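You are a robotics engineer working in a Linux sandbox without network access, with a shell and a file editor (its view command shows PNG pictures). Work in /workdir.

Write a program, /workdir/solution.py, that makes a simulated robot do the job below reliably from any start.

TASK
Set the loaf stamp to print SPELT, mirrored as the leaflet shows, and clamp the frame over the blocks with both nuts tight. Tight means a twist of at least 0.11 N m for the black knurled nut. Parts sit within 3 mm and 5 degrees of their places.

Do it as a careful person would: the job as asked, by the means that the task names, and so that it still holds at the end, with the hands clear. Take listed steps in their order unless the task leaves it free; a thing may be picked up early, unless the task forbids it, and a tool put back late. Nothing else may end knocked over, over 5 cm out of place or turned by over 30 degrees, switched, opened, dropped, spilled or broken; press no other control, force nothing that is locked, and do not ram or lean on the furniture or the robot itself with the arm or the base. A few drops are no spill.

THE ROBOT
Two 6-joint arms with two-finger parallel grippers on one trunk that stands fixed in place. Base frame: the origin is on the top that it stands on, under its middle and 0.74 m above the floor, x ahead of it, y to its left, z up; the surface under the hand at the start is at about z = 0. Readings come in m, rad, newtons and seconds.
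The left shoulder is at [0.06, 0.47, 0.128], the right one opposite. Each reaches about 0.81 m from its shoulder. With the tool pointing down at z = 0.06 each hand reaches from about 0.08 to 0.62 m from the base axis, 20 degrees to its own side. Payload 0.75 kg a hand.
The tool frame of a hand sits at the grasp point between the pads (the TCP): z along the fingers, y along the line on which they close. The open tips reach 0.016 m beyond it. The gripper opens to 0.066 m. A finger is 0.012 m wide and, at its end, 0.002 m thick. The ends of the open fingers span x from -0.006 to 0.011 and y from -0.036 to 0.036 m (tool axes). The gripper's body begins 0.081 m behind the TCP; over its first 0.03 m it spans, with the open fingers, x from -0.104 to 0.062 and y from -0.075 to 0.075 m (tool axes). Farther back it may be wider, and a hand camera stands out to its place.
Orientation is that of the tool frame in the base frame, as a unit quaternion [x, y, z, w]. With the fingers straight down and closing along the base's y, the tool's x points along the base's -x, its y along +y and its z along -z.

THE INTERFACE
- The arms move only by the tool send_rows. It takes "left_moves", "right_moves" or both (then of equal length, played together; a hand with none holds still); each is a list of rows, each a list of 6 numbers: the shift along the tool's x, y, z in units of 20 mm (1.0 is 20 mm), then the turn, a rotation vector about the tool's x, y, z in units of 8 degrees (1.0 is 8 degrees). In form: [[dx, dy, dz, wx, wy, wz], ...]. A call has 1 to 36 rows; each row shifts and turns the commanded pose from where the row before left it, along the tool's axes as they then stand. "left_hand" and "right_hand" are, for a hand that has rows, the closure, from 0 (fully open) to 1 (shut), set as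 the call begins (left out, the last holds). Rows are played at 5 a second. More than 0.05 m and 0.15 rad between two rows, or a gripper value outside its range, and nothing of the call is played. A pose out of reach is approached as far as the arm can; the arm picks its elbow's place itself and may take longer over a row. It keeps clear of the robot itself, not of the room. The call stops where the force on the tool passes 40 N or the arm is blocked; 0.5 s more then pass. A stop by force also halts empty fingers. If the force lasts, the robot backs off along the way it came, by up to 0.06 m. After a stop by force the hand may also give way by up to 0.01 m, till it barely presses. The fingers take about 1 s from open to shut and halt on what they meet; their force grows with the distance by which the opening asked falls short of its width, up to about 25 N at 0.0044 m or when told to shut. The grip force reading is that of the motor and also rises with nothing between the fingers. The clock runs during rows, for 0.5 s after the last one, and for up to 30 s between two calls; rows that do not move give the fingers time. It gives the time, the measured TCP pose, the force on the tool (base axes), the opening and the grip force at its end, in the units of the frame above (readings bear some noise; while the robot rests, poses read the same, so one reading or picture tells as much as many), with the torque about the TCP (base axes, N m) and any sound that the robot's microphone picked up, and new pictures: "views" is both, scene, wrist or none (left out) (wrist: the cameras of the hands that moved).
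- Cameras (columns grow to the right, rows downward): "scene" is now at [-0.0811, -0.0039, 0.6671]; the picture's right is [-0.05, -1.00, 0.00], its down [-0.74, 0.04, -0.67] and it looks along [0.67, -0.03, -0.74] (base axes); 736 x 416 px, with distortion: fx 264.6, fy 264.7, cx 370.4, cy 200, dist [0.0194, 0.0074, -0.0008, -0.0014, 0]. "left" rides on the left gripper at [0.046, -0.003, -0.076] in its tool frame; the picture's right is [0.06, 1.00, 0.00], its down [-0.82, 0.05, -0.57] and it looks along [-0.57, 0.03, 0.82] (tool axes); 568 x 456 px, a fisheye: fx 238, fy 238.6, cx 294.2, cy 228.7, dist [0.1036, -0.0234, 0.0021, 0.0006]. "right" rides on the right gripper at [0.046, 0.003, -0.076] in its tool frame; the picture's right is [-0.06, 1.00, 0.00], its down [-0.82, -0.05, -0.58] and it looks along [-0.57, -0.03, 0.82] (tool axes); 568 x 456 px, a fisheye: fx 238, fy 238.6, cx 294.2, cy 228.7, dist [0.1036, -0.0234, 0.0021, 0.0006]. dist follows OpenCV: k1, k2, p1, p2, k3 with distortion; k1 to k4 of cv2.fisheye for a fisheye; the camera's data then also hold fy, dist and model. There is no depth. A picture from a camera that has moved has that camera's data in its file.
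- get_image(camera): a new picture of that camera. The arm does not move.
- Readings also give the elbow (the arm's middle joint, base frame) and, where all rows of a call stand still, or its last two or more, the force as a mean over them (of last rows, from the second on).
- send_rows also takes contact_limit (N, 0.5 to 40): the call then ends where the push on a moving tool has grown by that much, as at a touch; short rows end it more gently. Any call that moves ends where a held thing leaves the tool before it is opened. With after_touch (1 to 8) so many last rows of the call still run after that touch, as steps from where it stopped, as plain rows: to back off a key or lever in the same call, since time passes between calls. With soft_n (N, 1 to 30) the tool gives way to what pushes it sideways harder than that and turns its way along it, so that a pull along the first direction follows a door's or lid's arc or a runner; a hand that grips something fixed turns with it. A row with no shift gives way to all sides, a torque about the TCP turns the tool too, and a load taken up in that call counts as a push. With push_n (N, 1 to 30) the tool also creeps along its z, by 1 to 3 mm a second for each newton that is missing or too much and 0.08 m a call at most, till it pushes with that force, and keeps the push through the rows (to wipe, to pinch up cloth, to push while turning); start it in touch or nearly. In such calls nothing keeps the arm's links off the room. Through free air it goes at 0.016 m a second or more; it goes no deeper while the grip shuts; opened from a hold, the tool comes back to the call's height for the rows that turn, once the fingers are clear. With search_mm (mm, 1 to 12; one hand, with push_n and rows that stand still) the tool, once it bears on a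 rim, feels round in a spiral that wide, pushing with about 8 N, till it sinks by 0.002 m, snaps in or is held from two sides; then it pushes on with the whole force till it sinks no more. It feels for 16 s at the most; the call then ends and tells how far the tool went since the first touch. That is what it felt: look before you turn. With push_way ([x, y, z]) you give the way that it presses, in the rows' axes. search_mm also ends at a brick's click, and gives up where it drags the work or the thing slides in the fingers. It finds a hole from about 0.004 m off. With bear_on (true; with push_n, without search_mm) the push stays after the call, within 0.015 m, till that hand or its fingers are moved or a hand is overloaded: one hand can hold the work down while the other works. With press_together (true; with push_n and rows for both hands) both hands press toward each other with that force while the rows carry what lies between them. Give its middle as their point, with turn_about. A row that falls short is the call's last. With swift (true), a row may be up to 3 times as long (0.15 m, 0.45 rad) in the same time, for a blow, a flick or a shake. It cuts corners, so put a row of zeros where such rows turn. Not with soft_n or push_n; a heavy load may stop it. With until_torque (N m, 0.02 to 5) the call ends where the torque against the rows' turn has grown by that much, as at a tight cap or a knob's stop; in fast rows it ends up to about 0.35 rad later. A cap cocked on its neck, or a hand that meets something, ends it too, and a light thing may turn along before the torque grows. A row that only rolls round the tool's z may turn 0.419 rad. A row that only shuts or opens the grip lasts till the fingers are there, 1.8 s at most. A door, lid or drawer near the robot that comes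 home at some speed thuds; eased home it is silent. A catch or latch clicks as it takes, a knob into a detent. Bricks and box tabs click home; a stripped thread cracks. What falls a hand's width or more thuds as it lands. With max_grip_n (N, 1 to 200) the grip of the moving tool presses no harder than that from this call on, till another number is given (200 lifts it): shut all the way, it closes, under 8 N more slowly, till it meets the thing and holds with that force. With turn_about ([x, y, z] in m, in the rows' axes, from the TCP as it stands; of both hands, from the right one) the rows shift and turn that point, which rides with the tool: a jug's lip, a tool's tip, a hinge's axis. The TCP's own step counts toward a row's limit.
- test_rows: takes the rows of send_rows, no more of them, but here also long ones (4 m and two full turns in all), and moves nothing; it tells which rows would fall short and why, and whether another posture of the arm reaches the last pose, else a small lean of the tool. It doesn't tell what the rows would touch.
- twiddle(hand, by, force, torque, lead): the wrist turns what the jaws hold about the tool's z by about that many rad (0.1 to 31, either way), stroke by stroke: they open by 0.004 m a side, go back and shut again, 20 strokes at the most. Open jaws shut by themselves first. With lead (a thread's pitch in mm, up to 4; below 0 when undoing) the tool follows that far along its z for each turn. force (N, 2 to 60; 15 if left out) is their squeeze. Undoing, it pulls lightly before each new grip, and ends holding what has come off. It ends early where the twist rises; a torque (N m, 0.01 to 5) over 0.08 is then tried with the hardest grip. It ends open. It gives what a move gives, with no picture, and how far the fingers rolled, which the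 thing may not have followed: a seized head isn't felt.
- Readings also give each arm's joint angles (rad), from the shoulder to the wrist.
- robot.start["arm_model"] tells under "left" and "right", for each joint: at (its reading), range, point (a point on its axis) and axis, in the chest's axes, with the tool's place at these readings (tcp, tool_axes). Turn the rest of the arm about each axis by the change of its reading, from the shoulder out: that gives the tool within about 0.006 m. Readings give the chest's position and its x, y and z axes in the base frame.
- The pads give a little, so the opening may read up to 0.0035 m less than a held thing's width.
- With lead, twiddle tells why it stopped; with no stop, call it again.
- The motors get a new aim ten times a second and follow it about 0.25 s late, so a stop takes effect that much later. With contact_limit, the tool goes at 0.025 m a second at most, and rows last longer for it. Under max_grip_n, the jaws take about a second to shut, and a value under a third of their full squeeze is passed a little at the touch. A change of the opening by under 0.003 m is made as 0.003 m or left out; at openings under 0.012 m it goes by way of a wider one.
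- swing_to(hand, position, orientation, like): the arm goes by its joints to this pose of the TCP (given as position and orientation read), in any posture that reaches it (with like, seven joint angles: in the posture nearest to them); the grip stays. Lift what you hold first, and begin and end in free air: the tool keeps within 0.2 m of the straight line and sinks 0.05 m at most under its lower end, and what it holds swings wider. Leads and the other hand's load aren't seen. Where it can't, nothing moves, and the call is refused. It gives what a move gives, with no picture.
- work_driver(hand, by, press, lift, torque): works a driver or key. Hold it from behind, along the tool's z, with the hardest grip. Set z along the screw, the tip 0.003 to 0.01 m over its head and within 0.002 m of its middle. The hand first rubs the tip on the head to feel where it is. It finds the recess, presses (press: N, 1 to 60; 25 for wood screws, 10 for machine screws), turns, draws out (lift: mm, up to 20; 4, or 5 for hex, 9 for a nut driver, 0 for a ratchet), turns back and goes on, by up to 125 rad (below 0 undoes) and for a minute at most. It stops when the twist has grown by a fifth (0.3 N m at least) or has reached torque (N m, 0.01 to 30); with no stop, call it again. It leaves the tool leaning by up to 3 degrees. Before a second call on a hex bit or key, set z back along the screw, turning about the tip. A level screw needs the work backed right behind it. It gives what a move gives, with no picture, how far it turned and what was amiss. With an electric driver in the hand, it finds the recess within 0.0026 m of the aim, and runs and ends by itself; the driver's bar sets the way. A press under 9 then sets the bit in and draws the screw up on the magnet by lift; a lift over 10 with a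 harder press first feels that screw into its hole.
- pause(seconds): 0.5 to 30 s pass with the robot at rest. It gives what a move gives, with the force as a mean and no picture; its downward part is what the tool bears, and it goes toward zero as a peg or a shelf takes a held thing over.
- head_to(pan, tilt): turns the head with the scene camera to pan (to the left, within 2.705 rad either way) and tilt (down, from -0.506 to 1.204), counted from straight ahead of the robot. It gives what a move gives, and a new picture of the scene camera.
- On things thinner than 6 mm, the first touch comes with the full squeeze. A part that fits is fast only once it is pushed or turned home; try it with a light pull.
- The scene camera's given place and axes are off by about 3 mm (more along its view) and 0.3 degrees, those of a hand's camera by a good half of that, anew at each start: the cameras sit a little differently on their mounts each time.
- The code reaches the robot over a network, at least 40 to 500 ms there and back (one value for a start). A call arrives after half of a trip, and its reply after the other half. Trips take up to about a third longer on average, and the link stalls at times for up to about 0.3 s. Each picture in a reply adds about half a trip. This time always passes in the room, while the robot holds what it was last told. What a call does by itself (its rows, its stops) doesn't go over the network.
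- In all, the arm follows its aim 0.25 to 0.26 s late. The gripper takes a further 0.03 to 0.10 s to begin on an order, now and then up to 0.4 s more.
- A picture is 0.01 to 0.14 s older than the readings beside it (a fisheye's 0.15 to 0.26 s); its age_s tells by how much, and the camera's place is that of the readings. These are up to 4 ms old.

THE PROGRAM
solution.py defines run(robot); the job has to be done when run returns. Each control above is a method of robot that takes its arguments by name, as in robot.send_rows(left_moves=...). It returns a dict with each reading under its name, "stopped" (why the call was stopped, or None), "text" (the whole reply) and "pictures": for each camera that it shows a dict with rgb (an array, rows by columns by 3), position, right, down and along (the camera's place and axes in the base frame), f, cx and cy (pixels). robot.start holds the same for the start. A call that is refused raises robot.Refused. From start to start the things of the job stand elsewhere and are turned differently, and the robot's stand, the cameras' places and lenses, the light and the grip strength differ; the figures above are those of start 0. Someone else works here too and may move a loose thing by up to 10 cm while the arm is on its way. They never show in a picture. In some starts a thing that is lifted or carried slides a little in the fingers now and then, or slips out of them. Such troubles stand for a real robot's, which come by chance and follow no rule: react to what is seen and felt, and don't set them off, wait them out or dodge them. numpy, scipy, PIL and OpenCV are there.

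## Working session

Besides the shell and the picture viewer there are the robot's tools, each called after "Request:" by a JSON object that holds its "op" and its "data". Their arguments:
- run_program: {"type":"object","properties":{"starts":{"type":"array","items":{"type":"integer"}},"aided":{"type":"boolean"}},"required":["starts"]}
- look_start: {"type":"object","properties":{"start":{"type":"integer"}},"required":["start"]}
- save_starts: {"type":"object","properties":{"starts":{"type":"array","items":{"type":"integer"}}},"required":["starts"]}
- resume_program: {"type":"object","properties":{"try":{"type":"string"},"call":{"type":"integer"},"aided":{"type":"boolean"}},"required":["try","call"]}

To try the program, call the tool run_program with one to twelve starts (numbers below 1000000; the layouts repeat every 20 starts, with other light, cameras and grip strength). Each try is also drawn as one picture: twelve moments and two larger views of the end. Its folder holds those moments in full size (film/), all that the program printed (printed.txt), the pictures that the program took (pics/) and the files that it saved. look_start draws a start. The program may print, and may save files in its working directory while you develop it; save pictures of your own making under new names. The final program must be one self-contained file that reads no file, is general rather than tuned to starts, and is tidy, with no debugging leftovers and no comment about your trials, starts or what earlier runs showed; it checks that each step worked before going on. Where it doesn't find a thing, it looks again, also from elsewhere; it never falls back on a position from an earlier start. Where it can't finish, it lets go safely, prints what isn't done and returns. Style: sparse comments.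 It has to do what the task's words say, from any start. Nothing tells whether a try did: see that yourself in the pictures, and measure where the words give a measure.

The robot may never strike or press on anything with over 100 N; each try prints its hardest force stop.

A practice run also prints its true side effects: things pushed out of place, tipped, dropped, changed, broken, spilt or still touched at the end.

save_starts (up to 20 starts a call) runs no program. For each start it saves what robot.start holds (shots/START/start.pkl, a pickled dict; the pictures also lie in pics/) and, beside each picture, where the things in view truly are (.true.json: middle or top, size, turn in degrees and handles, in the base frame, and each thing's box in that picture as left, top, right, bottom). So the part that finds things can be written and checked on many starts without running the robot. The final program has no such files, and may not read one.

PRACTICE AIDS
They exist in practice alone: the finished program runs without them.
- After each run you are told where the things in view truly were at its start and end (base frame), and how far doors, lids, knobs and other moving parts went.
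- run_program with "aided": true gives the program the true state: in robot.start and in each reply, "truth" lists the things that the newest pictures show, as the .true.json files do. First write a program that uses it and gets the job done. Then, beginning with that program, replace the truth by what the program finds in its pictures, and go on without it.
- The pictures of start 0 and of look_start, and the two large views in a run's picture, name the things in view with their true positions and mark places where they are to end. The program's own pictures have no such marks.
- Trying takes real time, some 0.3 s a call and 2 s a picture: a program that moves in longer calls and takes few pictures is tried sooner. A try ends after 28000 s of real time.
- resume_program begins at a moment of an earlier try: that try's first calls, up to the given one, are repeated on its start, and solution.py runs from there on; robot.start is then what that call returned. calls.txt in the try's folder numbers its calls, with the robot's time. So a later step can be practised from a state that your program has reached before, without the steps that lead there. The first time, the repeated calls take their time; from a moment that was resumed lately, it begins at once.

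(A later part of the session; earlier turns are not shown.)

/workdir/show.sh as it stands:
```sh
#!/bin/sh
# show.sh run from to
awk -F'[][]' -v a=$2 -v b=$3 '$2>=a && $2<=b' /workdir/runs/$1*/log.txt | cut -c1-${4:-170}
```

Request:
{"op": "run_program", "data": {"starts": [40,51,55,41,42,43,44,45,46,47,48,49], "aided": true}}

```text
start 40: the program ran to its end; ended at 1071 s after 383 calls; force stops 0; side effects: none; picture: runs/037_start40/film.png
truly, at the start (base frame, m): walnut stamp stock middle [0.365, 0.07, 0.038], turned -90.0 degrees; letter-p block middle [0.324, 0.268, 0.031], turned 93.0 degrees; wheat-ear block middle [0.557, 0.279, 0.025], turned 88.0 degrees; letter-t block middle [0.524, 0.333, 0.03], turned 144.0 degrees; letter-l block middle [0.31, -0.13, 0.03], turned -88.0 degrees; wheat-ear block middle [0.31, -0.195, 0.031], turned 88.0 degrees; letter-s block middle [0.422, -0.228, 0.031], turned 9.0 degrees; letter-e block middle [0.444, 0.222, 0.03], turned 93.0 degrees; keeper frame middle [0.504, 0.057, 0.016], turned -91.0 degrees; black knurled nut middle [0.344, -0.273, 0.019], turned -132.0 degrees; black knurled nut middle [0.449, -0.152, 0.019], turned 109.0 degrees; letter-y block middle [0.39, -0.13, 0.031], turned -94.0 degrees; loaf stamp board middle [0.37, 0.07, 0.006], turned -90.0 degrees; letter-o block middle [0.31, 0.335, 0.031], turned -93.0 degrees; loaf stamp leaflet middle [0.645, -0.17, 0.133], turned -90.0 degrees
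truly, at the end (base frame, m): walnut stamp stock middle [0.366, 0.07, 0.038], turned -90.0 degrees; letter-p block middle [0.367, 0.042, 0.053], turned -90.0 degrees; wheat-ear block middle [0.365, 0.154, 0.053], turned -90.0 degrees; letter-t block middle [0.366, 0.126, 0.052], turned -90.0 degrees; letter-l block middle [0.366, 0.098, 0.052], turned -90.0 degrees; wheat-ear block middle [0.367, -0.013, 0.053], turned -90.0 degrees; letter-s block middle [0.367, 0.015, 0.053], turned 90.0 degrees; letter-e block middle [0.366, 0.07, 0.052], turned -90.0 degrees; keeper frame middle [0.366, 0.07, 0.048], turned -89.0 degrees; black knurled nut middle [0.365, 0.186, 0.058], turned -153.0 degrees; black knurled nut middle [0.367, -0.046, 0.058], turned 88.0 degrees; letter-o block middle [0.31, 0.335, 0.031], turned -93.0 degrees; letter-y block middle [0.39, -0.13, 0.031], turned -94.0 degrees; loaf stamp board middle [0.37, 0.07, 0.006], turned -90.0 degrees; napkin middle [0.548, -0.566, 0.026], its own corners [[0.475, -0.494, 0.001], [0.531, -0.618, 0.001], [0.5, -0.659, 0.01], [0.69, -0.5, 0.003]], 23% lying open; dark trug handle middle [0.425, 0.69, 0.008], turned -90.0 degrees
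the fingers missed the nut
The stamp is set and clamped.
calls 383 t 1071.0 cpu 80 10:29 9:68 8:84 7:96 6:115 5:127 4:148 3:160 2:177 1:284 0:382

start 51: the program ran to its end; ended at 1163 s after 395 calls; force stops 0; side effects: none; picture: runs/037_start51/film.png
truly, at the start (base frame, m): walnut stamp stock middle [0.365, 0.07, 0.038], turned -90.0 degrees; letter-p block middle [0.31, 0.27, 0.031], turned -90.0 degrees; wheat-ear block middle [0.379, 0.397, 0.031], turned 178.0 degrees; letter-t block middle [0.58, 0.231, 0.017], turned -98.0 degrees; letter-l block middle [0.327, -0.284, 0.03], turned 39.0 degrees; wheat-ear block middle [0.325, -0.113, 0.031], turned 39.0 degrees; letter-s block middle [0.362, -0.168, 0.031], turned 90.0 degrees; letter-e block middle [0.464, 0.388, 0.03], turned -46.0 degrees; keeper frame middle [0.485, 0.04, 0.016], turned -90.0 degrees; black knurled nut middle [0.47, -0.271, 0.019], turned 93.0 degrees; black knurled nut middle [0.441, -0.196, 0.019], turned -11.0 degrees; letter-y block middle [0.39, -0.13, 0.031], turned -94.0 degrees; loaf stamp board middle [0.37, 0.07, 0.006], turned -90.0 degrees; letter-o block middle [0.31, 0.335, 0.031], turned -93.0 degrees; loaf stamp leaflet middle [0.645, -0.17, 0.133], turned -90.0 degrees
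truly, at the end (base frame, m): walnut stamp stock middle [0.367, 0.069, 0.038], turned -90.0 degrees; letter-p block middle [0.367, 0.041, 0.053], turned -90.0 degrees; wheat-ear block middle [0.367, 0.153, 0.053], turned -90.0 degrees; letter-t block middle [0.367, 0.125, 0.052], turned -90.0 degrees; letter-l block middle [0.367, 0.097, 0.052], turned -90.0 degrees; wheat-ear block middle [0.367, -0.015, 0.053], turned -90.0 degrees; letter-s block middle [0.367, 0.014, 0.053], turned 90.0 degrees; letter-e block middle [0.367, 0.069, 0.052], turned -90.0 degrees; keeper frame middle [0.367, 0.069, 0.048], turned -90.0 degrees; black knurled nut middle [0.367, 0.185, 0.058], turned 31.0 degrees; black knurled nut middle [0.367, -0.047, 0.058], turned -27.0 degrees; letter-o block middle [0.31, 0.335, 0.031], turned -93.0 degrees; letter-y block middle [0.39, -0.13, 0.031], turned -94.0 degrees; loaf stamp board middle [0.37, 0.07, 0.006], turned -90.0 degrees; napkin middle [0.548, -0.566, 0.026], its own corners [[0.475, -0.494, 0.001], [0.531, -0.618, 0.001], [0.5, -0.659, 0.01], [0.69, -0.5, 0.003]], 23% lying open; dark trug handle middle [0.425, 0.69, 0.008], turned -90.0 degrees
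The stamp is set and clamped.
calls 395 t 1163.2 cpu 107 10:29 9:42 8:68 7:82 6:99 5:109 4:131 3:185 2:200 1:291 0:394

start 55: the program ran to its end; ended at 1194 s after 384 calls; force stops 0; side effects: none; picture: runs/037_start55/film.png
truly, at the start (base frame, m): walnut stamp stock middle [0.365, -0.03, 0.038], turned -90.0 degrees; letter-p block middle [0.31, 0.17, 0.031], turned -90.0 degrees; wheat-ear block middle [0.489, 0.28, 0.031], turned 61.0 degrees; letter-t block middle [0.421, 0.201, 0.03], turned 67.0 degrees; letter-l block middle [0.31, -0.23, 0.03], turned -88.0 degrees; wheat-ear block middle [0.31, -0.295, 0.031], turned 88.0 degrees; letter-s block middle [0.371, -0.365, 0.031], turned -111.0 degrees; letter-e block middle [0.569, 0.217, 0.012], turned -152.0 degrees; keeper frame middle [0.485, -0.06, 0.016], turned -90.0 degrees; black knurled nut middle [0.391, -0.275, 0.019], turned -3.0 degrees; black knurled nut middle [0.454, -0.339, 0.019], turned 163.0 degrees; letter-y block middle [0.39, -0.23, 0.031], turned -94.0 degrees; loaf stamp board middle [0.37, -0.03, 0.006], turned -90.0 degrees; letter-o block middle [0.31, 0.235, 0.031], turned -93.0 degrees; loaf stamp leaflet middle [0.645, -0.27, 0.133], turned -90.0 degrees
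truly, at the end (base frame, m): walnut stamp stock middle [0.367, -0.028, 0.038], turned -90.0 degrees; letter-p block middle [0.367, -0.056, 0.053], turned -90.0 degrees; wheat-ear block middle [0.367, 0.055, 0.053], turned -90.0 degrees; letter-t block middle [0.367, 0.027, 0.052], turned -90.0 degrees; letter-l block middle [0.367, 0.0, 0.052], turned -90.0 degrees; wheat-ear block middle [0.367, -0.112, 0.053], turned -90.0 degrees; letter-s block middle [0.367, -0.084, 0.053], turned -90.0 degrees; letter-e block middle [0.367, -0.028, 0.052], turned -90.0 degrees; keeper frame middle [0.367, -0.029, 0.048], turned -90.0 degrees; black knurled nut middle [0.366, -0.144, 0.058], turned -23.0 degrees; black knurled nut middle [0.367, 0.088, 0.058], turned 147.0 degrees; letter-o block middle [0.31, 0.235, 0.031], turned -93.0 degrees; letter-y block middle [0.39, -0.23, 0.031], turned -94.0 degrees; dark trug handle middle [0.425, 0.59, 0.008], turned -90.0 degrees; loaf stamp leaflet middle [0.645, -0.27, 0.133], turned -90.0 degrees; loaf stamp board middle [0.37, -0.03, 0.006], turned -90.0 degrees
The stamp is set and clamped.
calls 384 t 1193.3 cpu 92 10:27 9:40 8:51 7:62 6:80 5:138 4:151 3:164 2:182 1:276 0:383

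start 41: the program ran to its end; ended at 1162 s after 414 calls; force stops 0; side effects: none; picture: runs/037_start41/film.png
truly, at the start (base frame, m): walnut stamp stock middle [0.365, 0.07, 0.038], turned -90.0 degrees; letter-p block middle [0.329, 0.276, 0.031], turned 24.0 degrees; wheat-ear block middle [0.445, 0.24, 0.031], turned -41.0 degrees; letter-t block middle [0.539, 0.273, 0.03], turned 81.0 degrees; letter-l block middle [0.326, -0.14, 0.03], turned -66.0 degrees; wheat-ear block middle [0.319, -0.239, 0.031], turned -97.0 degrees; letter-s block middle [0.432, -0.238, 0.031], turned -38.0 degrees; letter-e block middle [0.381, 0.387, 0.03], turned 3.0 degrees; keeper frame middle [0.478, 0.071, 0.016], turned 92.0 degrees; black knurled nut middle [0.475, -0.142, 0.019], turned -90.0 degrees; black knurled nut middle [0.487, -0.096, 0.019], turned -172.0 degrees; loaf stamp board middle [0.37, 0.07, 0.006], turned -90.0 degrees; letter-y block middle [0.39, -0.13, 0.031], turned -94.0 degrees; letter-o block middle [0.31, 0.335, 0.031], turned -93.0 degrees; loaf stamp leaflet middle [0.645, -0.17, 0.133], turned -90.0 degrees
truly, at the end (base frame, m): walnut stamp stock middle [0.365, 0.069, 0.038], turned -91.0 degrees; letter-p block middle [0.365, 0.041, 0.053], turned -91.0 degrees; wheat-ear block middle [0.365, 0.153, 0.053], turned -90.0 degrees; letter-t block middle [0.365, 0.125, 0.052], turned -90.0 degrees; letter-l block middle [0.365, 0.097, 0.052], turned -91.0 degrees; wheat-ear block middle [0.364, -0.014, 0.053], turned -91.0 degrees; letter-s block middle [0.364, 0.014, 0.053], turned -91.0 degrees; letter-e block middle [0.365, 0.069, 0.052], turned -91.0 degrees; keeper frame middle [0.365, 0.069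, 0.048], turned 90.0 degrees; black knurled nut middle [0.366, 0.185, 0.058], turned -94.0 degrees; black knurled nut middle [0.364, -0.047, 0.058], turned 169.0 degrees; letter-o block middle [0.31, 0.335, 0.031], turned -93.0 degrees; letter-y block middle [0.39, -0.13, 0.031], turned -94.0 degrees; loaf stamp board middle [0.37, 0.07, 0.006], turned -90.0 degrees; napkin middle [0.548, -0.566, 0.026], its own corners [[0.475, -0.494, 0.001], [0.531, -0.617, 0.001], [0.5, -0.658, 0.01], [0.69, -0.5, 0.003]], 23% lying open; dark trug handle middle [0.425, 0.69, 0.008], turned -90.0 degrees
The stamp is set and clamped.
calls 414 t 1161.5 cpu 58 10:29 9:47 8:64 7:79 6:93 5:117 4:145 3:162 2:180 1:298 0:413

start 42: the program ran to its end; ended at 1334 s after 459 calls; force stops 0; side effects: none; picture: runs/037_start42/film.png
truly, at the start (base frame, m): walnut stamp stock middle [0.365, 0.07, 0.038], turned -90.0 degrees; letter-p block middle [0.31, 0.27, 0.031], turned -90.0 degrees; wheat-ear block middle [0.516, 0.365, 0.031], turned -67.0 degrees; letter-t block middle [0.442, 0.352, 0.03], turned -73.0 degrees; letter-l block middle [0.31, -0.13, 0.03], turned -88.0 degrees; wheat-ear block middle [0.309, -0.284, 0.031], turned 131.0 degrees; letter-s block middle [0.402, -0.256, 0.031], turned 96.0 degrees; letter-e block middle [0.353, 0.414, 0.03], turned 174.0 degrees; keeper frame middle [0.479, 0.092, 0.016], turned -103.0 degrees; black knurled nut middle [0.439, -0.079, 0.019], turned 12.0 degrees; black knurled nut middle [0.417, -0.191, 0.019], turned 134.0 degrees; letter-y block middle [0.39, -0.13, 0.031], turned -94.0 degrees; loaf stamp board middle [0.37, 0.07, 0.006], turned -90.0 degrees; letter-o block middle [0.31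, 0.335, 0.031], turned -93.0 degrees; loaf stamp leaflet middle [0.645, -0.17, 0.133], turned -90.0 degrees
truly, at the end (base frame, m): walnut stamp stock middle [0.365, 0.069, 0.038], turned -91.0 degrees; letter-p block middle [0.365, 0.041, 0.053], turned -91.0 degrees; wheat-ear block middle [0.366, 0.153, 0.053], turned -91.0 degrees; letter-t block middle [0.366, 0.125, 0.052], turned -91.0 degrees; letter-l block middle [0.365, 0.097, 0.052], turned -91.0 degrees; wheat-ear block middle [0.364, -0.015, 0.053], turned -91.0 degrees; letter-s block middle [0.364, 0.013, 0.053], turned 89.0 degrees; letter-e block middle [0.365, 0.069, 0.052], turned -91.0 degrees; keeper frame middle [0.366, 0.068, 0.048], turned -91.0 degrees; black knurled nut middle [0.364, -0.047, 0.058], turned -35.0 degrees; black knurled nut middle [0.366, 0.185, 0.058], turned 115.0 degrees; letter-o block middle [0.31, 0.335, 0.031], turned -93.0 degrees; letter-y block middle [0.398, -0.129, 0.031], turned -77.0 degrees; loaf stamp board middle [0.37, 0.07, 0.006], turned -90.0 degrees; dark trug handle middle [0.425, 0.69, 0.008], turned -90.0 degrees; napkin middle [0.548, -0.566, 0.026], its own corners [[0.475, -0.494, 0.001], [0.531, -0.617, 0.001], [0.5, -0.658, 0.01], [0.69, -0.5, 0.003]], 23% lying open
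the right arm stopped: stopped in row 17 (right hand): the held thing left the tool; the commanded pose is now the measured one
the block slipped from the fingers
the block is not where it was
The stamp is set and clamped.
calls 459 t 1333.5 cpu 118 10:28 9:40 8:91 7:128 6:173 5:185 4:212 3:223 2:243 1:347 0:458

start 43: the program ran to its end; ended at 1002 s after 388 calls; force stops 0; side effects: none; picture: runs/037_start43/film.png
truly, at the start (base frame, m): walnut stamp stock middle [0.365, 0.07, 0.038], turned -90.0 degrees; letter-p block middle [0.31, 0.27, 0.031], turned -90.0 degrees; wheat-ear block middle [0.398, 0.241, 0.031], turned 85.0 degrees; letter-t block middle [0.404, 0.363, 0.03], turned 76.0 degrees; letter-l block middle [0.31, -0.13, 0.03], turned -88.0 degrees; wheat-ear block middle [0.318, -0.242, 0.031], turned 170.0 degrees; letter-s block middle [0.418, -0.295, 0.031], turned -25.0 degrees; letter-e block middle [0.441, 0.315, 0.03], turned 84.0 degrees; keeper frame middle [0.49, 0.136, 0.016], turned 96.0 degrees; black knurled nut middle [0.363, -0.185, 0.019], turned 114.0 degrees; black knurled nut middle [0.518, -0.273, 0.019], turned -9.0 degrees; letter-y block middle [0.39, -0.13, 0.031], turned -94.0 degrees; loaf stamp board middle [0.37, 0.07, 0.006], turned -90.0 degrees; letter-o block middle [0.31, 0.335, 0.031], turned -93.0 degrees; loaf stamp leaflet middle [0.645, -0.17, 0.133], turned -90.0 degrees
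truly, at the end (base frame, m): walnut stamp stock middle [0.365, 0.071, 0.038], turned -90.0 degrees; letter-p block middle [0.365, 0.042, 0.053], turned -90.0 degrees; wheat-ear block middle [0.365, 0.154, 0.053], turned -90.0 degrees; letter-t block middle [0.365, 0.126, 0.052], turned -90.0 degrees; letter-l block middle [0.365, 0.099, 0.052], turned -91.0 degrees; wheat-ear block middle [0.365, -0.013, 0.053], turned -90.0 degrees; letter-s block middle [0.365, 0.015, 0.053], turned -90.0 degrees; letter-e block middle [0.365, 0.071, 0.052], turned -90.0 degrees; keeper frame middle [0.365, 0.07, 0.048], turned 90.0 degrees; black knurled nut middle [0.364, -0.045, 0.058], turned 97.0 degrees; black knurled nut middle [0.366, 0.187, 0.058], turned -118.0 degrees; letter-o block middle [0.31, 0.335, 0.031], turned -93.0 degrees; letter-y block middle [0.39, -0.13, 0.031], turned -94.0 degrees; loaf stamp board middle [0.37, 0.07, 0.006], turned -90.0 degrees; napkin middle [0.548, -0.566, 0.026], its own corners [[0.475, -0.494, 0.001], [0.531, -0.617, 0.001], [0.5, -0.658, 0.01], [0.69, -0.5, 0.003]], 23% lying open; dark trug handle middle [0.425, 0.69, 0.008], turned -90.0 degrees
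The stamp is set and clamped.
calls 388 t 1001.7 cpu 54 10:29 9:39 8:50 7:65 6:82 5:95 4:118 3:138 2:160 1:289 0:387

start 44: the program ran to its end; ended at 330 s after 89 calls; force stops 2, the hardest at 51 N; side effects: none; picture: runs/037_start44/film.png
truly, at the start (base frame, m): walnut stamp stock middle [0.365, 0.07, 0.038], turned -90.0 degrees; letter-p block middle [0.31, 0.27, 0.031], turned -90.0 degrees; wheat-ear block middle [0.493, 0.353, 0.031], turned -4.0 degrees; letter-t block middle [0.377, 0.369, 0.03], turned -97.0 degrees; letter-l block middle [0.326, -0.201, 0.03], turned 178.0 degrees; wheat-ear block middle [0.308, -0.258, 0.031], turned 105.0 degrees; letter-s block middle [0.418, -0.177, 0.031], turned -67.0 degrees; letter-e block middle [0.381, 0.249, 0.03], turned -78.0 degrees; keeper frame middle [0.485, 0.04, 0.016], turned -90.0 degrees; black knurled nut middle [0.395, -0.288, 0.019], turned -7.0 degrees; black knurled nut middle [0.454, -0.227, 0.019], turned 169.0 degrees; letter-y block middle [0.39, -0.13, 0.031], turned -94.0 degrees; loaf stamp board middle [0.37, 0.07, 0.006], turned -90.0 degrees; letter-o block middle [0.31, 0.335, 0.031], turned -93.0 degrees; loaf stamp leaflet middle [0.647, -0.153, 0.133], turned -90.0 degrees
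truly, at the end (base frame, m): walnut stamp stock middle [0.365, 0.07, 0.038], turned -90.0 degrees; letter-p block middle [0.31, 0.27, 0.031], turned -90.0 degrees; wheat-ear block middle [0.493, 0.353, 0.031], turned -4.0 degrees; letter-t block middle [0.377, 0.369, 0.03], turned -97.0 degrees; letter-l block middle [0.326, -0.201, 0.03], turned 178.0 degrees; wheat-ear block middle [0.274, -0.015, 0.031], turned 95.0 degrees; letter-s block middle [0.418, -0.177, 0.031], turned -67.0 degrees; letter-e block middle [0.381, 0.249, 0.03], turned -78.0 degrees; keeper frame middle [0.485, 0.04, 0.016], turned -90.0 degrees; black knurled nut middle [0.395, -0.288, 0.019], turned -7.0 degrees; black knurled nut middle [0.454, -0.227, 0.019], turned 169.0 degrees; letter-o block middle [0.31, 0.335, 0.031], turned -93.0 degrees; letter-y block middle [0.39, -0.13, 0.031], turned -94.0 degrees; loaf stamp board middle [0.37, 0.07, 0.006], turned -90.0 degrees; dark trug handle middle [0.425, 0.69, 0.008], turned -90.0 degrees; napkin middle [0.548, -0.566, 0.026], its own corners [[0.475, -0.494, 0.001], [0.531, -0.618, 0.001], [0.5, -0.659, 0.01], [0.69, -0.5, 0.003]], 23% lying open
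the block is not where it was
the block is not where it was
the left arm stopped: stopped in row 4 (left hand): the force on the tool passed its limit at 51 N (the readings are from after the stop); the commanded pose is now the measured one
the block is not where it was
the left arm stopped: stopped in row 4 (left hand): the force on the tool passed its limit at 48 N (the readings are from after the stop); the commanded pose is now the measured one
Not done: the ear block in pocket 1, the ear block in pocket 7, the S block in pocket 6, the P block in pocket 5, the E block in pocket 4, the L block in pocket 3, the T block in pocket 2, the frame, the first nut, the second nut
calls 89 t 330.1 cpu 67 10:35

start 45: the program ran to its end; ended at 1120 s after 393 calls; force stops 0; side effects: none; picture: runs/037_start45/film.png
truly, at the start (base frame, m): walnut stamp stock middle [0.365, 0.17, 0.038], turned -90.0 degrees; letter-p block middle [0.31, 0.37, 0.031], turned -90.0 degrees; wheat-ear block middle [0.528, 0.308, 0.031], turned -90.0 degrees; letter-t block middle [0.429, 0.442, 0.03], turned 162.0 degrees; letter-l block middle [0.31, -0.03, 0.03], turned -88.0 degrees; wheat-ear block middle [0.324, -0.084, 0.031], turned -8.0 degrees; letter-s block middle [0.354, -0.186, 0.031], turned -105.0 degrees; letter-e block middle [0.431, 0.382, 0.03], turned -146.0 degrees; keeper frame middle [0.485, 0.14, 0.016], turned -90.0 degrees; black knurled nut middle [0.469, -0.202, 0.019], turned -16.0 degrees; black knurled nut middle [0.5, -0.108, 0.019], turned -90.0 degrees; letter-y block middle [0.39, -0.03, 0.031], turned -94.0 degrees; loaf stamp board middle [0.37, 0.17, 0.006], turned -90.0 degrees; loaf stamp leaflet middle [0.649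, -0.045, 0.133], turned -90.0 degrees; letter-o block middle [0.31, 0.435, 0.031], turned -93.0 degrees
truly, at the end (base frame, m): walnut stamp stock middle [0.365, 0.17, 0.038], turned -91.0 degrees; letter-p block middle [0.365, 0.142, 0.053], turned -91.0 degrees; wheat-ear block middle [0.366, 0.254, 0.053], turned -91.0 degrees; letter-t block middle [0.366, 0.226, 0.052], turned -91.0 degrees; letter-l block middle [0.366, 0.198, 0.052], turned -91.0 degrees; wheat-ear block middle [0.364, 0.086, 0.053], turned -91.0 degrees; letter-s block middle [0.365, 0.114, 0.053], turned -91.0 degrees; letter-e block middle [0.365, 0.17, 0.052], turned -91.0 degrees; keeper frame middle [0.365, 0.169, 0.048], turned -91.0 degrees; black knurled nut middle [0.367, 0.286, 0.058], turned -34.0 degrees; black knurled nut middle [0.364, 0.054, 0.058], turned -95.0 degrees; letter-o block middle [0.31, 0.435, 0.031], turned -93.0 degrees; loaf stamp board middle [0.37, 0.17, 0.006], turned -90.0 degrees; napkin middle [0.548, -0.466, 0.026], its own corners [[0.475, -0.394, 0.001], [0.531, -0.517, 0.001], [0.5, -0.558, 0.01], [0.69, -0.4, 0.003]], 23% lying open; letter-y block middle [0.39, -0.03, 0.031], turned -94.0 degrees
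the block is not where it was
The stamp is set and clamped.
calls 393 t 1119.6 cpu 66 10:28 9:43 8:68 7:95 6:106 5:118 4:136 3:156 2:171 1:287 0:392

start 46: the program ran to its end; ended at 958 s after 357 calls; force stops 0; side effects: none; picture: runs/037_start46/film.png
truly, at the start (base frame, m): walnut stamp stock middle [0.365, 0.07, 0.038], turned -90.0 degrees; letter-p block middle [0.31, 0.27, 0.031], turned -90.0 degrees; wheat-ear block middle [0.474, 0.215, 0.031], turned 45.0 degrees; letter-t block middle [0.523, 0.341, 0.03], turned -166.0 degrees; letter-l block middle [0.31, -0.13, 0.03], turned -88.0 degrees; wheat-ear block middle [0.323, -0.261, 0.031], turned -143.0 degrees; letter-s block middle [0.368, -0.204, 0.031], turned -132.0 degrees; letter-e block middle [0.527, 0.219, 0.03], turned 177.0 degrees; keeper frame middle [0.485, 0.04, 0.016], turned -90.0 degrees; black knurled nut middle [0.411, -0.299, 0.019], turned -116.0 degrees; black knurled nut middle [0.508, -0.173, 0.019], turned 171.0 degrees; loaf stamp board middle [0.37, 0.07, 0.006], turned -90.0 degrees; letter-y block middle [0.39, -0.13, 0.031], turned -94.0 degrees; letter-o block middle [0.31, 0.335, 0.031], turned -93.0 degrees; loaf stamp leaflet middle [0.645, -0.17, 0.133], turned -90.0 degrees
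truly, at the end (base frame, m): walnut stamp stock middle [0.366, 0.071, 0.038], turned -90.0 degrees; letter-p block middle [0.366, 0.043, 0.053], turned -90.0 degrees; wheat-ear block middle [0.366, 0.155, 0.053], turned -90.0 degrees; letter-t block middle [0.366, 0.127, 0.052], turned -90.0 degrees; letter-l block middle [0.366, 0.099, 0.052], turned -90.0 degrees; wheat-ear block middle [0.366, -0.013, 0.053], turned -90.0 degrees; letter-s block middle [0.366, 0.015, 0.053], turned -90.0 degrees; letter-e block middle [0.366, 0.071, 0.052], turned -90.0 degrees; keeper frame middle [0.365, 0.072, 0.048], turned -90.0 degrees; black knurled nut middle [0.366, 0.187, 0.058], turned -132.0 degrees; black knurled nut middle [0.365, -0.045, 0.058], turned 141.0 degrees; letter-o block middle [0.31, 0.335, 0.031], turned -93.0 degrees; letter-y block middle [0.39, -0.13, 0.031], turned -94.0 degrees; loaf stamp board middle [0.37, 0.07, 0.006], turned -90.0 degrees; napkin middle [0.548, -0.566, 0.026], its own corners [[0.475, -0.494, 0.001], [0.531, -0.617, 0.001], [0.5, -0.658, 0.01], [0.69, -0.5, 0.003]], 23% lying open; dark trug handle middle [0.425, 0.69, 0.008], turned -90.0 degrees
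the block is not where it was
The stamp is set and clamped.
calls 357 t 957.9 cpu 55 10:29 9:44 8:61 7:76 6:91 5:105 4:130 3:139 2:161 1:255 0:356

start 47: the program ran to its end; ended at 1050 s after 368 calls; force stops 0; side effects: none; picture: runs/037_start47/film.png
truly, at the start (base frame, m): walnut stamp stock middle [0.365, 0.07, 0.038], turned -90.0 degrees; letter-p block middle [0.31, 0.27, 0.031], turned -90.0 degrees; wheat-ear block middle [0.435, 0.246, 0.031], turned -168.0 degrees; letter-t block middle [0.509, 0.287, 0.03], turned 122.0 degrees; letter-l block middle [0.31, -0.13, 0.03], turned -88.0 degrees; wheat-ear block middle [0.329, -0.198, 0.031], turned -169.0 degrees; letter-s block middle [0.443, -0.189, 0.031], turned -27.0 degrees; letter-e block middle [0.483, 0.381, 0.03], turned -140.0 degrees; keeper frame middle [0.485, 0.04, 0.016], turned -90.0 degrees; black knurled nut middle [0.385, -0.277, 0.019], turned 148.0 degrees; black knurled nut middle [0.44, -0.292, 0.019], turned 97.0 degrees; letter-y block middle [0.39, -0.13, 0.031], turned -94.0 degrees; loaf stamp board middle [0.37, 0.07, 0.006], turned -90.0 degrees; letter-o block middle [0.31, 0.335, 0.031], turned -93.0 degrees; loaf stamp leaflet middle [0.648, -0.171, 0.133], turned -90.0 degrees
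truly, at the end (base frame, m): walnut stamp stock middle [0.365, 0.07, 0.038], turned -90.0 degrees; letter-p block middle [0.364, 0.042, 0.053], turned -90.0 degrees; wheat-ear block middle [0.364, 0.154, 0.053], turned -90.0 degrees; letter-t block middle [0.364, 0.126, 0.052], turned -90.0 degrees; letter-l block middle [0.364, 0.098, 0.052], turned -90.0 degrees; wheat-ear block middle [0.364, -0.013, 0.053], turned -90.0 degrees; letter-s block middle [0.364, 0.015, 0.053], turned -90.0 degrees; letter-e block middle [0.364, 0.071, 0.052], turned -90.0 degrees; keeper frame middle [0.364, 0.07, 0.048], turned -90.0 degrees; black knurled nut middle [0.365, -0.046, 0.058], turned 131.0 degrees; black knurled nut middle [0.364, 0.186, 0.058], turned 81.0 degrees; letter-o block middle [0.31, 0.335, 0.031], turned -93.0 degrees; letter-y block middle [0.39, -0.13, 0.031], turned -94.0 degrees; loaf stamp board middle [0.37, 0.07, 0.006], turned -90.0 degrees; napkin middle [0.548, -0.566, 0.026], its own corners [[0.475, -0.494, 0.001], [0.531, -0.617, 0.001], [0.5, -0.658, 0.01], [0.69, -0.5, 0.003]], 23% lying open; dark trug handle middle [0.425, 0.69, 0.008], turned -90.0 degrees
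The stamp is set and clamped.
calls 368 t 1049.5 cpu 56 10:29 9:42 8:63 7:80 6:95 5:109 4:134 3:149 2:174 1:267 0:367

start 48: the program ran to its end; ended at 1086 s after 388 calls; force stops 0; side effects: none; picture: runs/037_start48/film.png
truly, at the start (base frame, m): walnut stamp stock middle [0.365, 0.12, 0.038], turned -90.0 degrees; letter-p block middle [0.322, 0.296, 0.031], turned 78.0 degrees; wheat-ear block middle [0.511, 0.344, 0.031], turned -21.0 degrees; letter-t block middle [0.448, 0.303, 0.03], turned 118.0 degrees; letter-l block middle [0.31, -0.08, 0.03], turned -88.0 degrees; wheat-ear block middle [0.322, -0.234, 0.031], turned 132.0 degrees; letter-s block middle [0.492, -0.194, 0.031], turned 44.0 degrees; letter-e block middle [0.382, 0.442, 0.03], turned -114.0 degrees; keeper frame middle [0.478, 0.129, 0.016], turned 84.0 degrees; black knurled nut middle [0.497, -0.089, 0.019], turned -176.0 degrees; black knurled nut middle [0.402, -0.226, 0.019], turned 73.0 degrees; loaf stamp board middle [0.37, 0.12, 0.006], turned -90.0 degrees; letter-y block middle [0.39, -0.08, 0.031], turned -94.0 degrees; letter-o block middle [0.31, 0.385, 0.031], turned -93.0 degrees; loaf stamp leaflet middle [0.646, -0.108, 0.133], turned -90.0 degrees
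truly, at the end (base frame, m): walnut stamp stock middle [0.367, 0.12, 0.038], turned -90.0 degrees; letter-p block middle [0.367, 0.092, 0.053], turned -90.0 degrees; wheat-ear block middle [0.367, 0.204, 0.053], turned -90.0 degrees; letter-t block middle [0.367, 0.176, 0.052], turned -90.0 degrees; letter-l block middle [0.367, 0.148, 0.052], turned -90.0 degrees; wheat-ear block middle [0.367, 0.036, 0.053], turned -90.0 degrees; letter-s block middle [0.366, 0.064, 0.053], turned 90.0 degrees; letter-e block middle [0.367, 0.12, 0.052], turned -90.0 degrees; keeper frame middle [0.367, 0.119, 0.048], turned 90.0 degrees; black knurled nut middle [0.367, 0.004, 0.058], turned 150.0 degrees; black knurled nut middle [0.368, 0.236, 0.058], turned 58.0 degrees; letter-o block middle [0.31, 0.385, 0.031], turned -93.0 degrees; loaf stamp board middle [0.37, 0.12, 0.006], turned -90.0 degrees; napkin middle [0.548, -0.516, 0.026], its own corners [[0.475, -0.444, 0.001], [0.531, -0.568, 0.001], [0.5, -0.609, 0.01], [0.69, -0.45, 0.003]], 23% lying open; letter-y block middle [0.39, -0.08, 0.031], turned -94.0 degrees; dark trug handle middle [0.425, 0.74, 0.008], turned -90.0 degrees
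the block is not where it was
the block is not where it was
The stamp is set and clamped.
calls 388 t 1085.8 cpu 53 10:28 9:38 8:54 7:72 6:92 5:101 4:116 3:128 2:146 1:273 0:387

start 49: the program ran to its end; ended at 987 s after 358 calls; force stops 0; side effects: none; picture: runs/037_start49/film.png
truly, at the start (base frame, m): walnut stamp stock middle [0.365, 0.07, 0.038], turned -90.0 degrees; letter-p block middle [0.31, 0.27, 0.031], turned -90.0 degrees; wheat-ear block middle [0.434, 0.254, 0.031], turned 155.0 degrees; letter-t block middle [0.524, 0.261, 0.03], turned 21.0 degrees; letter-l block middle [0.31, -0.13, 0.03], turned -88.0 degrees; wheat-ear block middle [0.313, -0.286, 0.031], turned -164.0 degrees; letter-s block middle [0.359, -0.262, 0.031], turned -168.0 degrees; letter-e block middle [0.38, 0.393, 0.03], turned -17.0 degrees; keeper frame middle [0.485, 0.04, 0.016], turned -90.0 degrees; black knurled nut middle [0.403, -0.184, 0.019], turned -56.0 degrees; black knurled nut middle [0.514, -0.229, 0.019], turned 148.0 degrees; letter-y block middle [0.39, -0.13, 0.031], turned -94.0 degrees; loaf stamp board middle [0.37, 0.07, 0.006], turned -90.0 degrees; loaf stamp leaflet middle [0.645, -0.17, 0.133], turned -90.0 degrees; letter-o block middle [0.31, 0.335, 0.031], turned -93.0 degrees
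truly, at the end (base frame, m): walnut stamp stock middle [0.365, 0.071, 0.038], turned -90.0 degrees; letter-p block middle [0.365, 0.042, 0.053], turned -90.0 degrees; wheat-ear block middle [0.365, 0.155, 0.053], turned -90.0 degrees; letter-t block middle [0.365, 0.126, 0.052], turned -90.0 degrees; letter-l block middle [0.365, 0.099, 0.052], turned -90.0 degrees; wheat-ear block middle [0.365, -0.013, 0.053], turned -90.0 degrees; letter-s block middle [0.365, 0.015, 0.053], turned -90.0 degrees; letter-e block middle [0.365, 0.07, 0.052], turned -90.0 degrees; keeper frame middle [0.366, 0.071, 0.048], turned -90.0 degrees; black knurled nut middle [0.365, -0.045, 0.058], turned -108.0 degrees; black knurled nut middle [0.366, 0.187, 0.058], turned 40.0 degrees; letter-o block middle [0.31, 0.335, 0.031], turned -93.0 degrees; letter-y block middle [0.39, -0.13, 0.031], turned -94.0 degrees; loaf stamp board middle [0.37, 0.07, 0.006], turned -90.0 degrees; napkin middle [0.548, -0.566, 0.026], its own corners [[0.475, -0.494, 0.001], [0.531, -0.618, 0.001], [0.5, -0.659, 0.01], [0.69, -0.5, 0.003]], 23% lying open; dark trug handle middle [0.425, 0.69, 0.008], turned -90.0 degrees
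the block is not where it was
The stamp is set and clamped.
calls 358 t 987.2 cpu 54 10:29 9:44 8:67 7:80 6:97 5:107 4:129 3:144 2:158 1:253 0:357
```

```bash
cd /workdir; ./show.sh 037_start44 0 100 190 | grep -v "hyp votes" | head -90
```

```text
[6]   stock 0.76 451 [-5.  -4.  11.7][-2.3 -5.4  3.4] walnut sta d[-7.6  9.8 11.7] yaw 3.7 tilt 5.8/0
[6] learn left [  9.4   4.7   1.4 -95.5  26.3 -42.4  -2.4 -31.3  -1.8   0.1  -0.8  -0.   -0.8  -0.2   0.2] max misfit 0.2
[7]   stock 0.45 448 [-5.1  0.7 -4. ][1.8 1.5 0.8] walnut sta d[-2.5 10.7 -4. ] yaw 1.1 tilt 2.4/0
[8]   stock 0.73 465 [-5.   0.6 -3.1][ 0.5  0.2 -0.1] walnut sta d[-2.7 10.4 -3.1] yaw 0.2 tilt 0.5/0
[8] learn left [ 15.9  11.1  -0.4 -91.8  25.  -35.6  -3.4 -29.7   1.7  -2.8   1.    1.3  -1.4  -3.    0.2] max misfit 0.4
[9]   stock 0.96 436 [29.2  0.4  0.2][-0.2 -0.2 -0.1] walnut sta d[ -2.8 -23.8   0.2] yaw 0.2 tilt 0.2/0
[9] learn left [ 18.1  10.8  -5.1 -89.1  29.2 -33.2  14.5 -16.7  53.8  14.6 -16.3  53.9  -2.9  -0.3   0.1] max misfit 2.3
[10]   stock 0.30 205 [12.1  2.   0.9][ 4.5 -0.6 -0.1] walnut sta d[-0.8 -6.8  0.9] yaw 0.2 tilt 4.5/0
[11]   stock 0.63 298 [ 5.7 -9.9  5.1][ 0.2 -0.5 -0. ] walnut sta d[-13.2  -0.4   5.1] yaw 0.3 tilt 0.5/0
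[11] learn left [ 43.5 -11.   -0.9 -80.3  44.   -7.8  24.   -6.8  32.6   7.7 -13.1  43.  -10.9   4.9  -0. ] max misfit 16.1
[12]   stock 0.17 425 [30.  -8.8 20.9][-7.7 11.3 11.2] walnut sta d[-12.8 -23.6  21. ] yaw 11.5 tilt 13.7/0
[17]   stock 0.97 464 [16.4  0.9 -0. ][-3.3 -1.4 -0.9] walnut sta d[ -2.6 -11.2   0. ] yaw -0.6 tilt 3.6/0
[17] learn right [  7.3  -0.6  -0.9 -29.  -51.3  -9.9 -13.4   6.3  -3.3   0.5   0.3   0.1   0.   -0.5  -0. ] max misfit 0.1
[18]   stock 0.94 431 [-0.8 -0.3  0.9][-0.2  0.1  0.1] walnut sta d[-3.6  6.1  0.9] yaw 0.4 tilt 0.2/0
[18] learn right [  3.4  -4.7   1.8 -25.7 -48.9 -13.9 -13.8   7.8  -4.7   0.9   0.4   0.1   0.5  -3.8  -0.1] max misfit 0.9
[19]   stock 0.88 463 [ 1.2  2.2 -2.2][ 0.5  0.1 -0.1] walnut sta d[-1.   4.2 -2.2] yaw 0.2 tilt 0.5/0
[19] learn right [  5.3   4.6  -4.7 -22.5 -47.1 -12.4 -14.2   5.2  -1.6  -0.5   1.2   0.3  -0.6  -7.5  -0.1] max misfit 1.1
[20]   stock 0.94 403 [ 1.  -0.8  1.2][-0.2  0.3 -0.1] walnut sta d[-4.1  4.4  1.2] yaw 0.2 tilt 0.3/0
[20] learn right [  1.7   1.7  -1.4 -23.6 -47.5 -16.  -15.8   7.6  -2.9  -0.8   0.7  -0.3  -2.   -6.   -0.1] max misfit 2.4
[21]   stock 0.99 209 [-0.2 -0.1 -0.3][-0.1  0.2  0. ] walnut sta d[-3.4  5.5 -0.3] yaw 0.3 tilt 0.2/0
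[21] learn right [  1.4   2.4  -1.4 -23.9 -47.6 -16.1 -16.    7.7  -2.4  -0.8   0.7  -0.4  -2.3  -6.6  -0.1] max misfit 2.4
[26] spots [(0.57, array([616., 207.,  30.])), (0.28, array([ 489., -118.,   30.]))]
[30]   EXAMINED frame [616. 207.  30.] 4 None
[35]   EXAMINED frame [ 489. -118.   30.] 4 (None, 'keeper fra d[-3.8  5.1 -2. ] yaw 0.2 tilt 0.5/0')
[35] found block P 0.96 letter-p b d[ 10.7 -20.2  -4.4] yaw 1.1 tilt 0.0/0
[35] found block O 0.94 letter-o b d[ 10.1 -20.8  -4.8] yaw -0.0 tilt 0.0/0
[35] found block E 0.94 letter-e b d[ 11.1 -22.2  -2.2] yaw 1.0 tilt 0.0/0
[35] found block T 0.97 letter-t b d[  9.8 -23.1  -2.1] yaw 0.1 tilt 0.0/0
[35] found block ear 0.94 wheat-ear  d[ 10.  -25.5  -2.7] yaw 0.4 tilt 0.0/0
[35] found block ear 0.90 wheat-ear  d[-3.4  5.4 -1.8] yaw 0.1 tilt 0.0/0
[35] found block L 0.96 letter-l b d[-3.9  5.5 -0.2] yaw 0.3 tilt 0.0/0
[35] found block Y 0.97 letter-y b d[-4.7  3.7 -1.1] yaw 0.1 tilt 0.0/0
[35] found block S 0.97 letter-s b d[-4.3  4.6 -2.5] yaw 0.5 tilt 0.0/0
[35] found nut None 1.00 black knur d[-3.5  4.8 -0.5] yaw 7.0 tilt 0.0/0
[35] found nut None 1.00 black knur d[-4.3  4.7 -0.5] yaw 11.0 tilt 0.0/0
[35] found frame None 1.00 keeper fra d[-3.8  5.1 -2. ] yaw 0.2 tilt 0.5/0
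[35] checkpoint 10
[35] PLAN block ear at [503. 327.  10.] left turn 0 lean 0 cost 0.0 to [361. 159.  34.] final
[37]   see block ear 0.32 like 0.06 False wheat-ear  d[ 11.3 -24.6  -2.4] yaw 2.6 tilt 0.1/0
[37] PRINT the block is not where it was
[39] PLAN block ear at [ 305. -253.   10.] right turn 0 lean 0 cost 0.0 to [253.  -1.  12.] RELAY
[41]   see block ear 0.85 like 0.93 True wheat-ear  d[-4.8  5.5 -1.7] yaw 0.9 tilt 0.6/0
[45]   grip w 29.0 miss [-0.6 -0.8 -0.5]
[49] PLAN block ear at [253.  -1.  12.] left turn 0 lean 0 cost 0.0 to [361. 159.  34.] final
[51]   see block ear 0.06 like -0.01 False wheat-ear  d[-3.   6.6 -0.4] yaw -4.2 tilt 0.7/0
[51] PRINT the block is not where it was
[55] PLAN block ear at [278. -25.  13.] left turn 0 lean 0 cost 0.0 to [361. 159.  34.] final
[56]   see block ear 0.90 like 0.94 True wheat-ear  d[ 22.2 -18.1   1.4] yaw -0.2 tilt 0.9/0
[64] PRINT the left arm stopped: stopped in row 4 (left hand): the force on the tool passed its limit at 51 N (the readings are from after the stop); the commanded pose is now the measured o
[70] PLAN block ear at [262.  -7.  11.] left turn 0 lean 0 cost 0.0 to [361. 159.  34.] final
[72]   see block ear 0.12 like -0.05 False wheat-ear  d[-5.   6.7 -1.1] yaw 5.0 tilt 0.8/0
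[72] PRINT the block is not where it was
[76] PLAN block ear at [288. -28.  13.] left turn 0 lean 0 cost 0.0 to [361. 159.  34.] final
[77]   see block ear 0.83 like 0.92 True wheat-ear  d[ 22.5 -18.    3.6] yaw 0.2 tilt 0.9/0
[85] PRINT the left arm stopped: stopped in row 4 (left hand): the force on the tool passed its limit at 48 N (the readings are from after the stop); the commanded pose is now the measured o
[89] PRINT Not done: the ear block in pocket 1, the ear block in pocket 7, the S block in pocket 6, the P block in pocket 5, the E block in pocket 4, the L block in pocket 3, the T block in 
```

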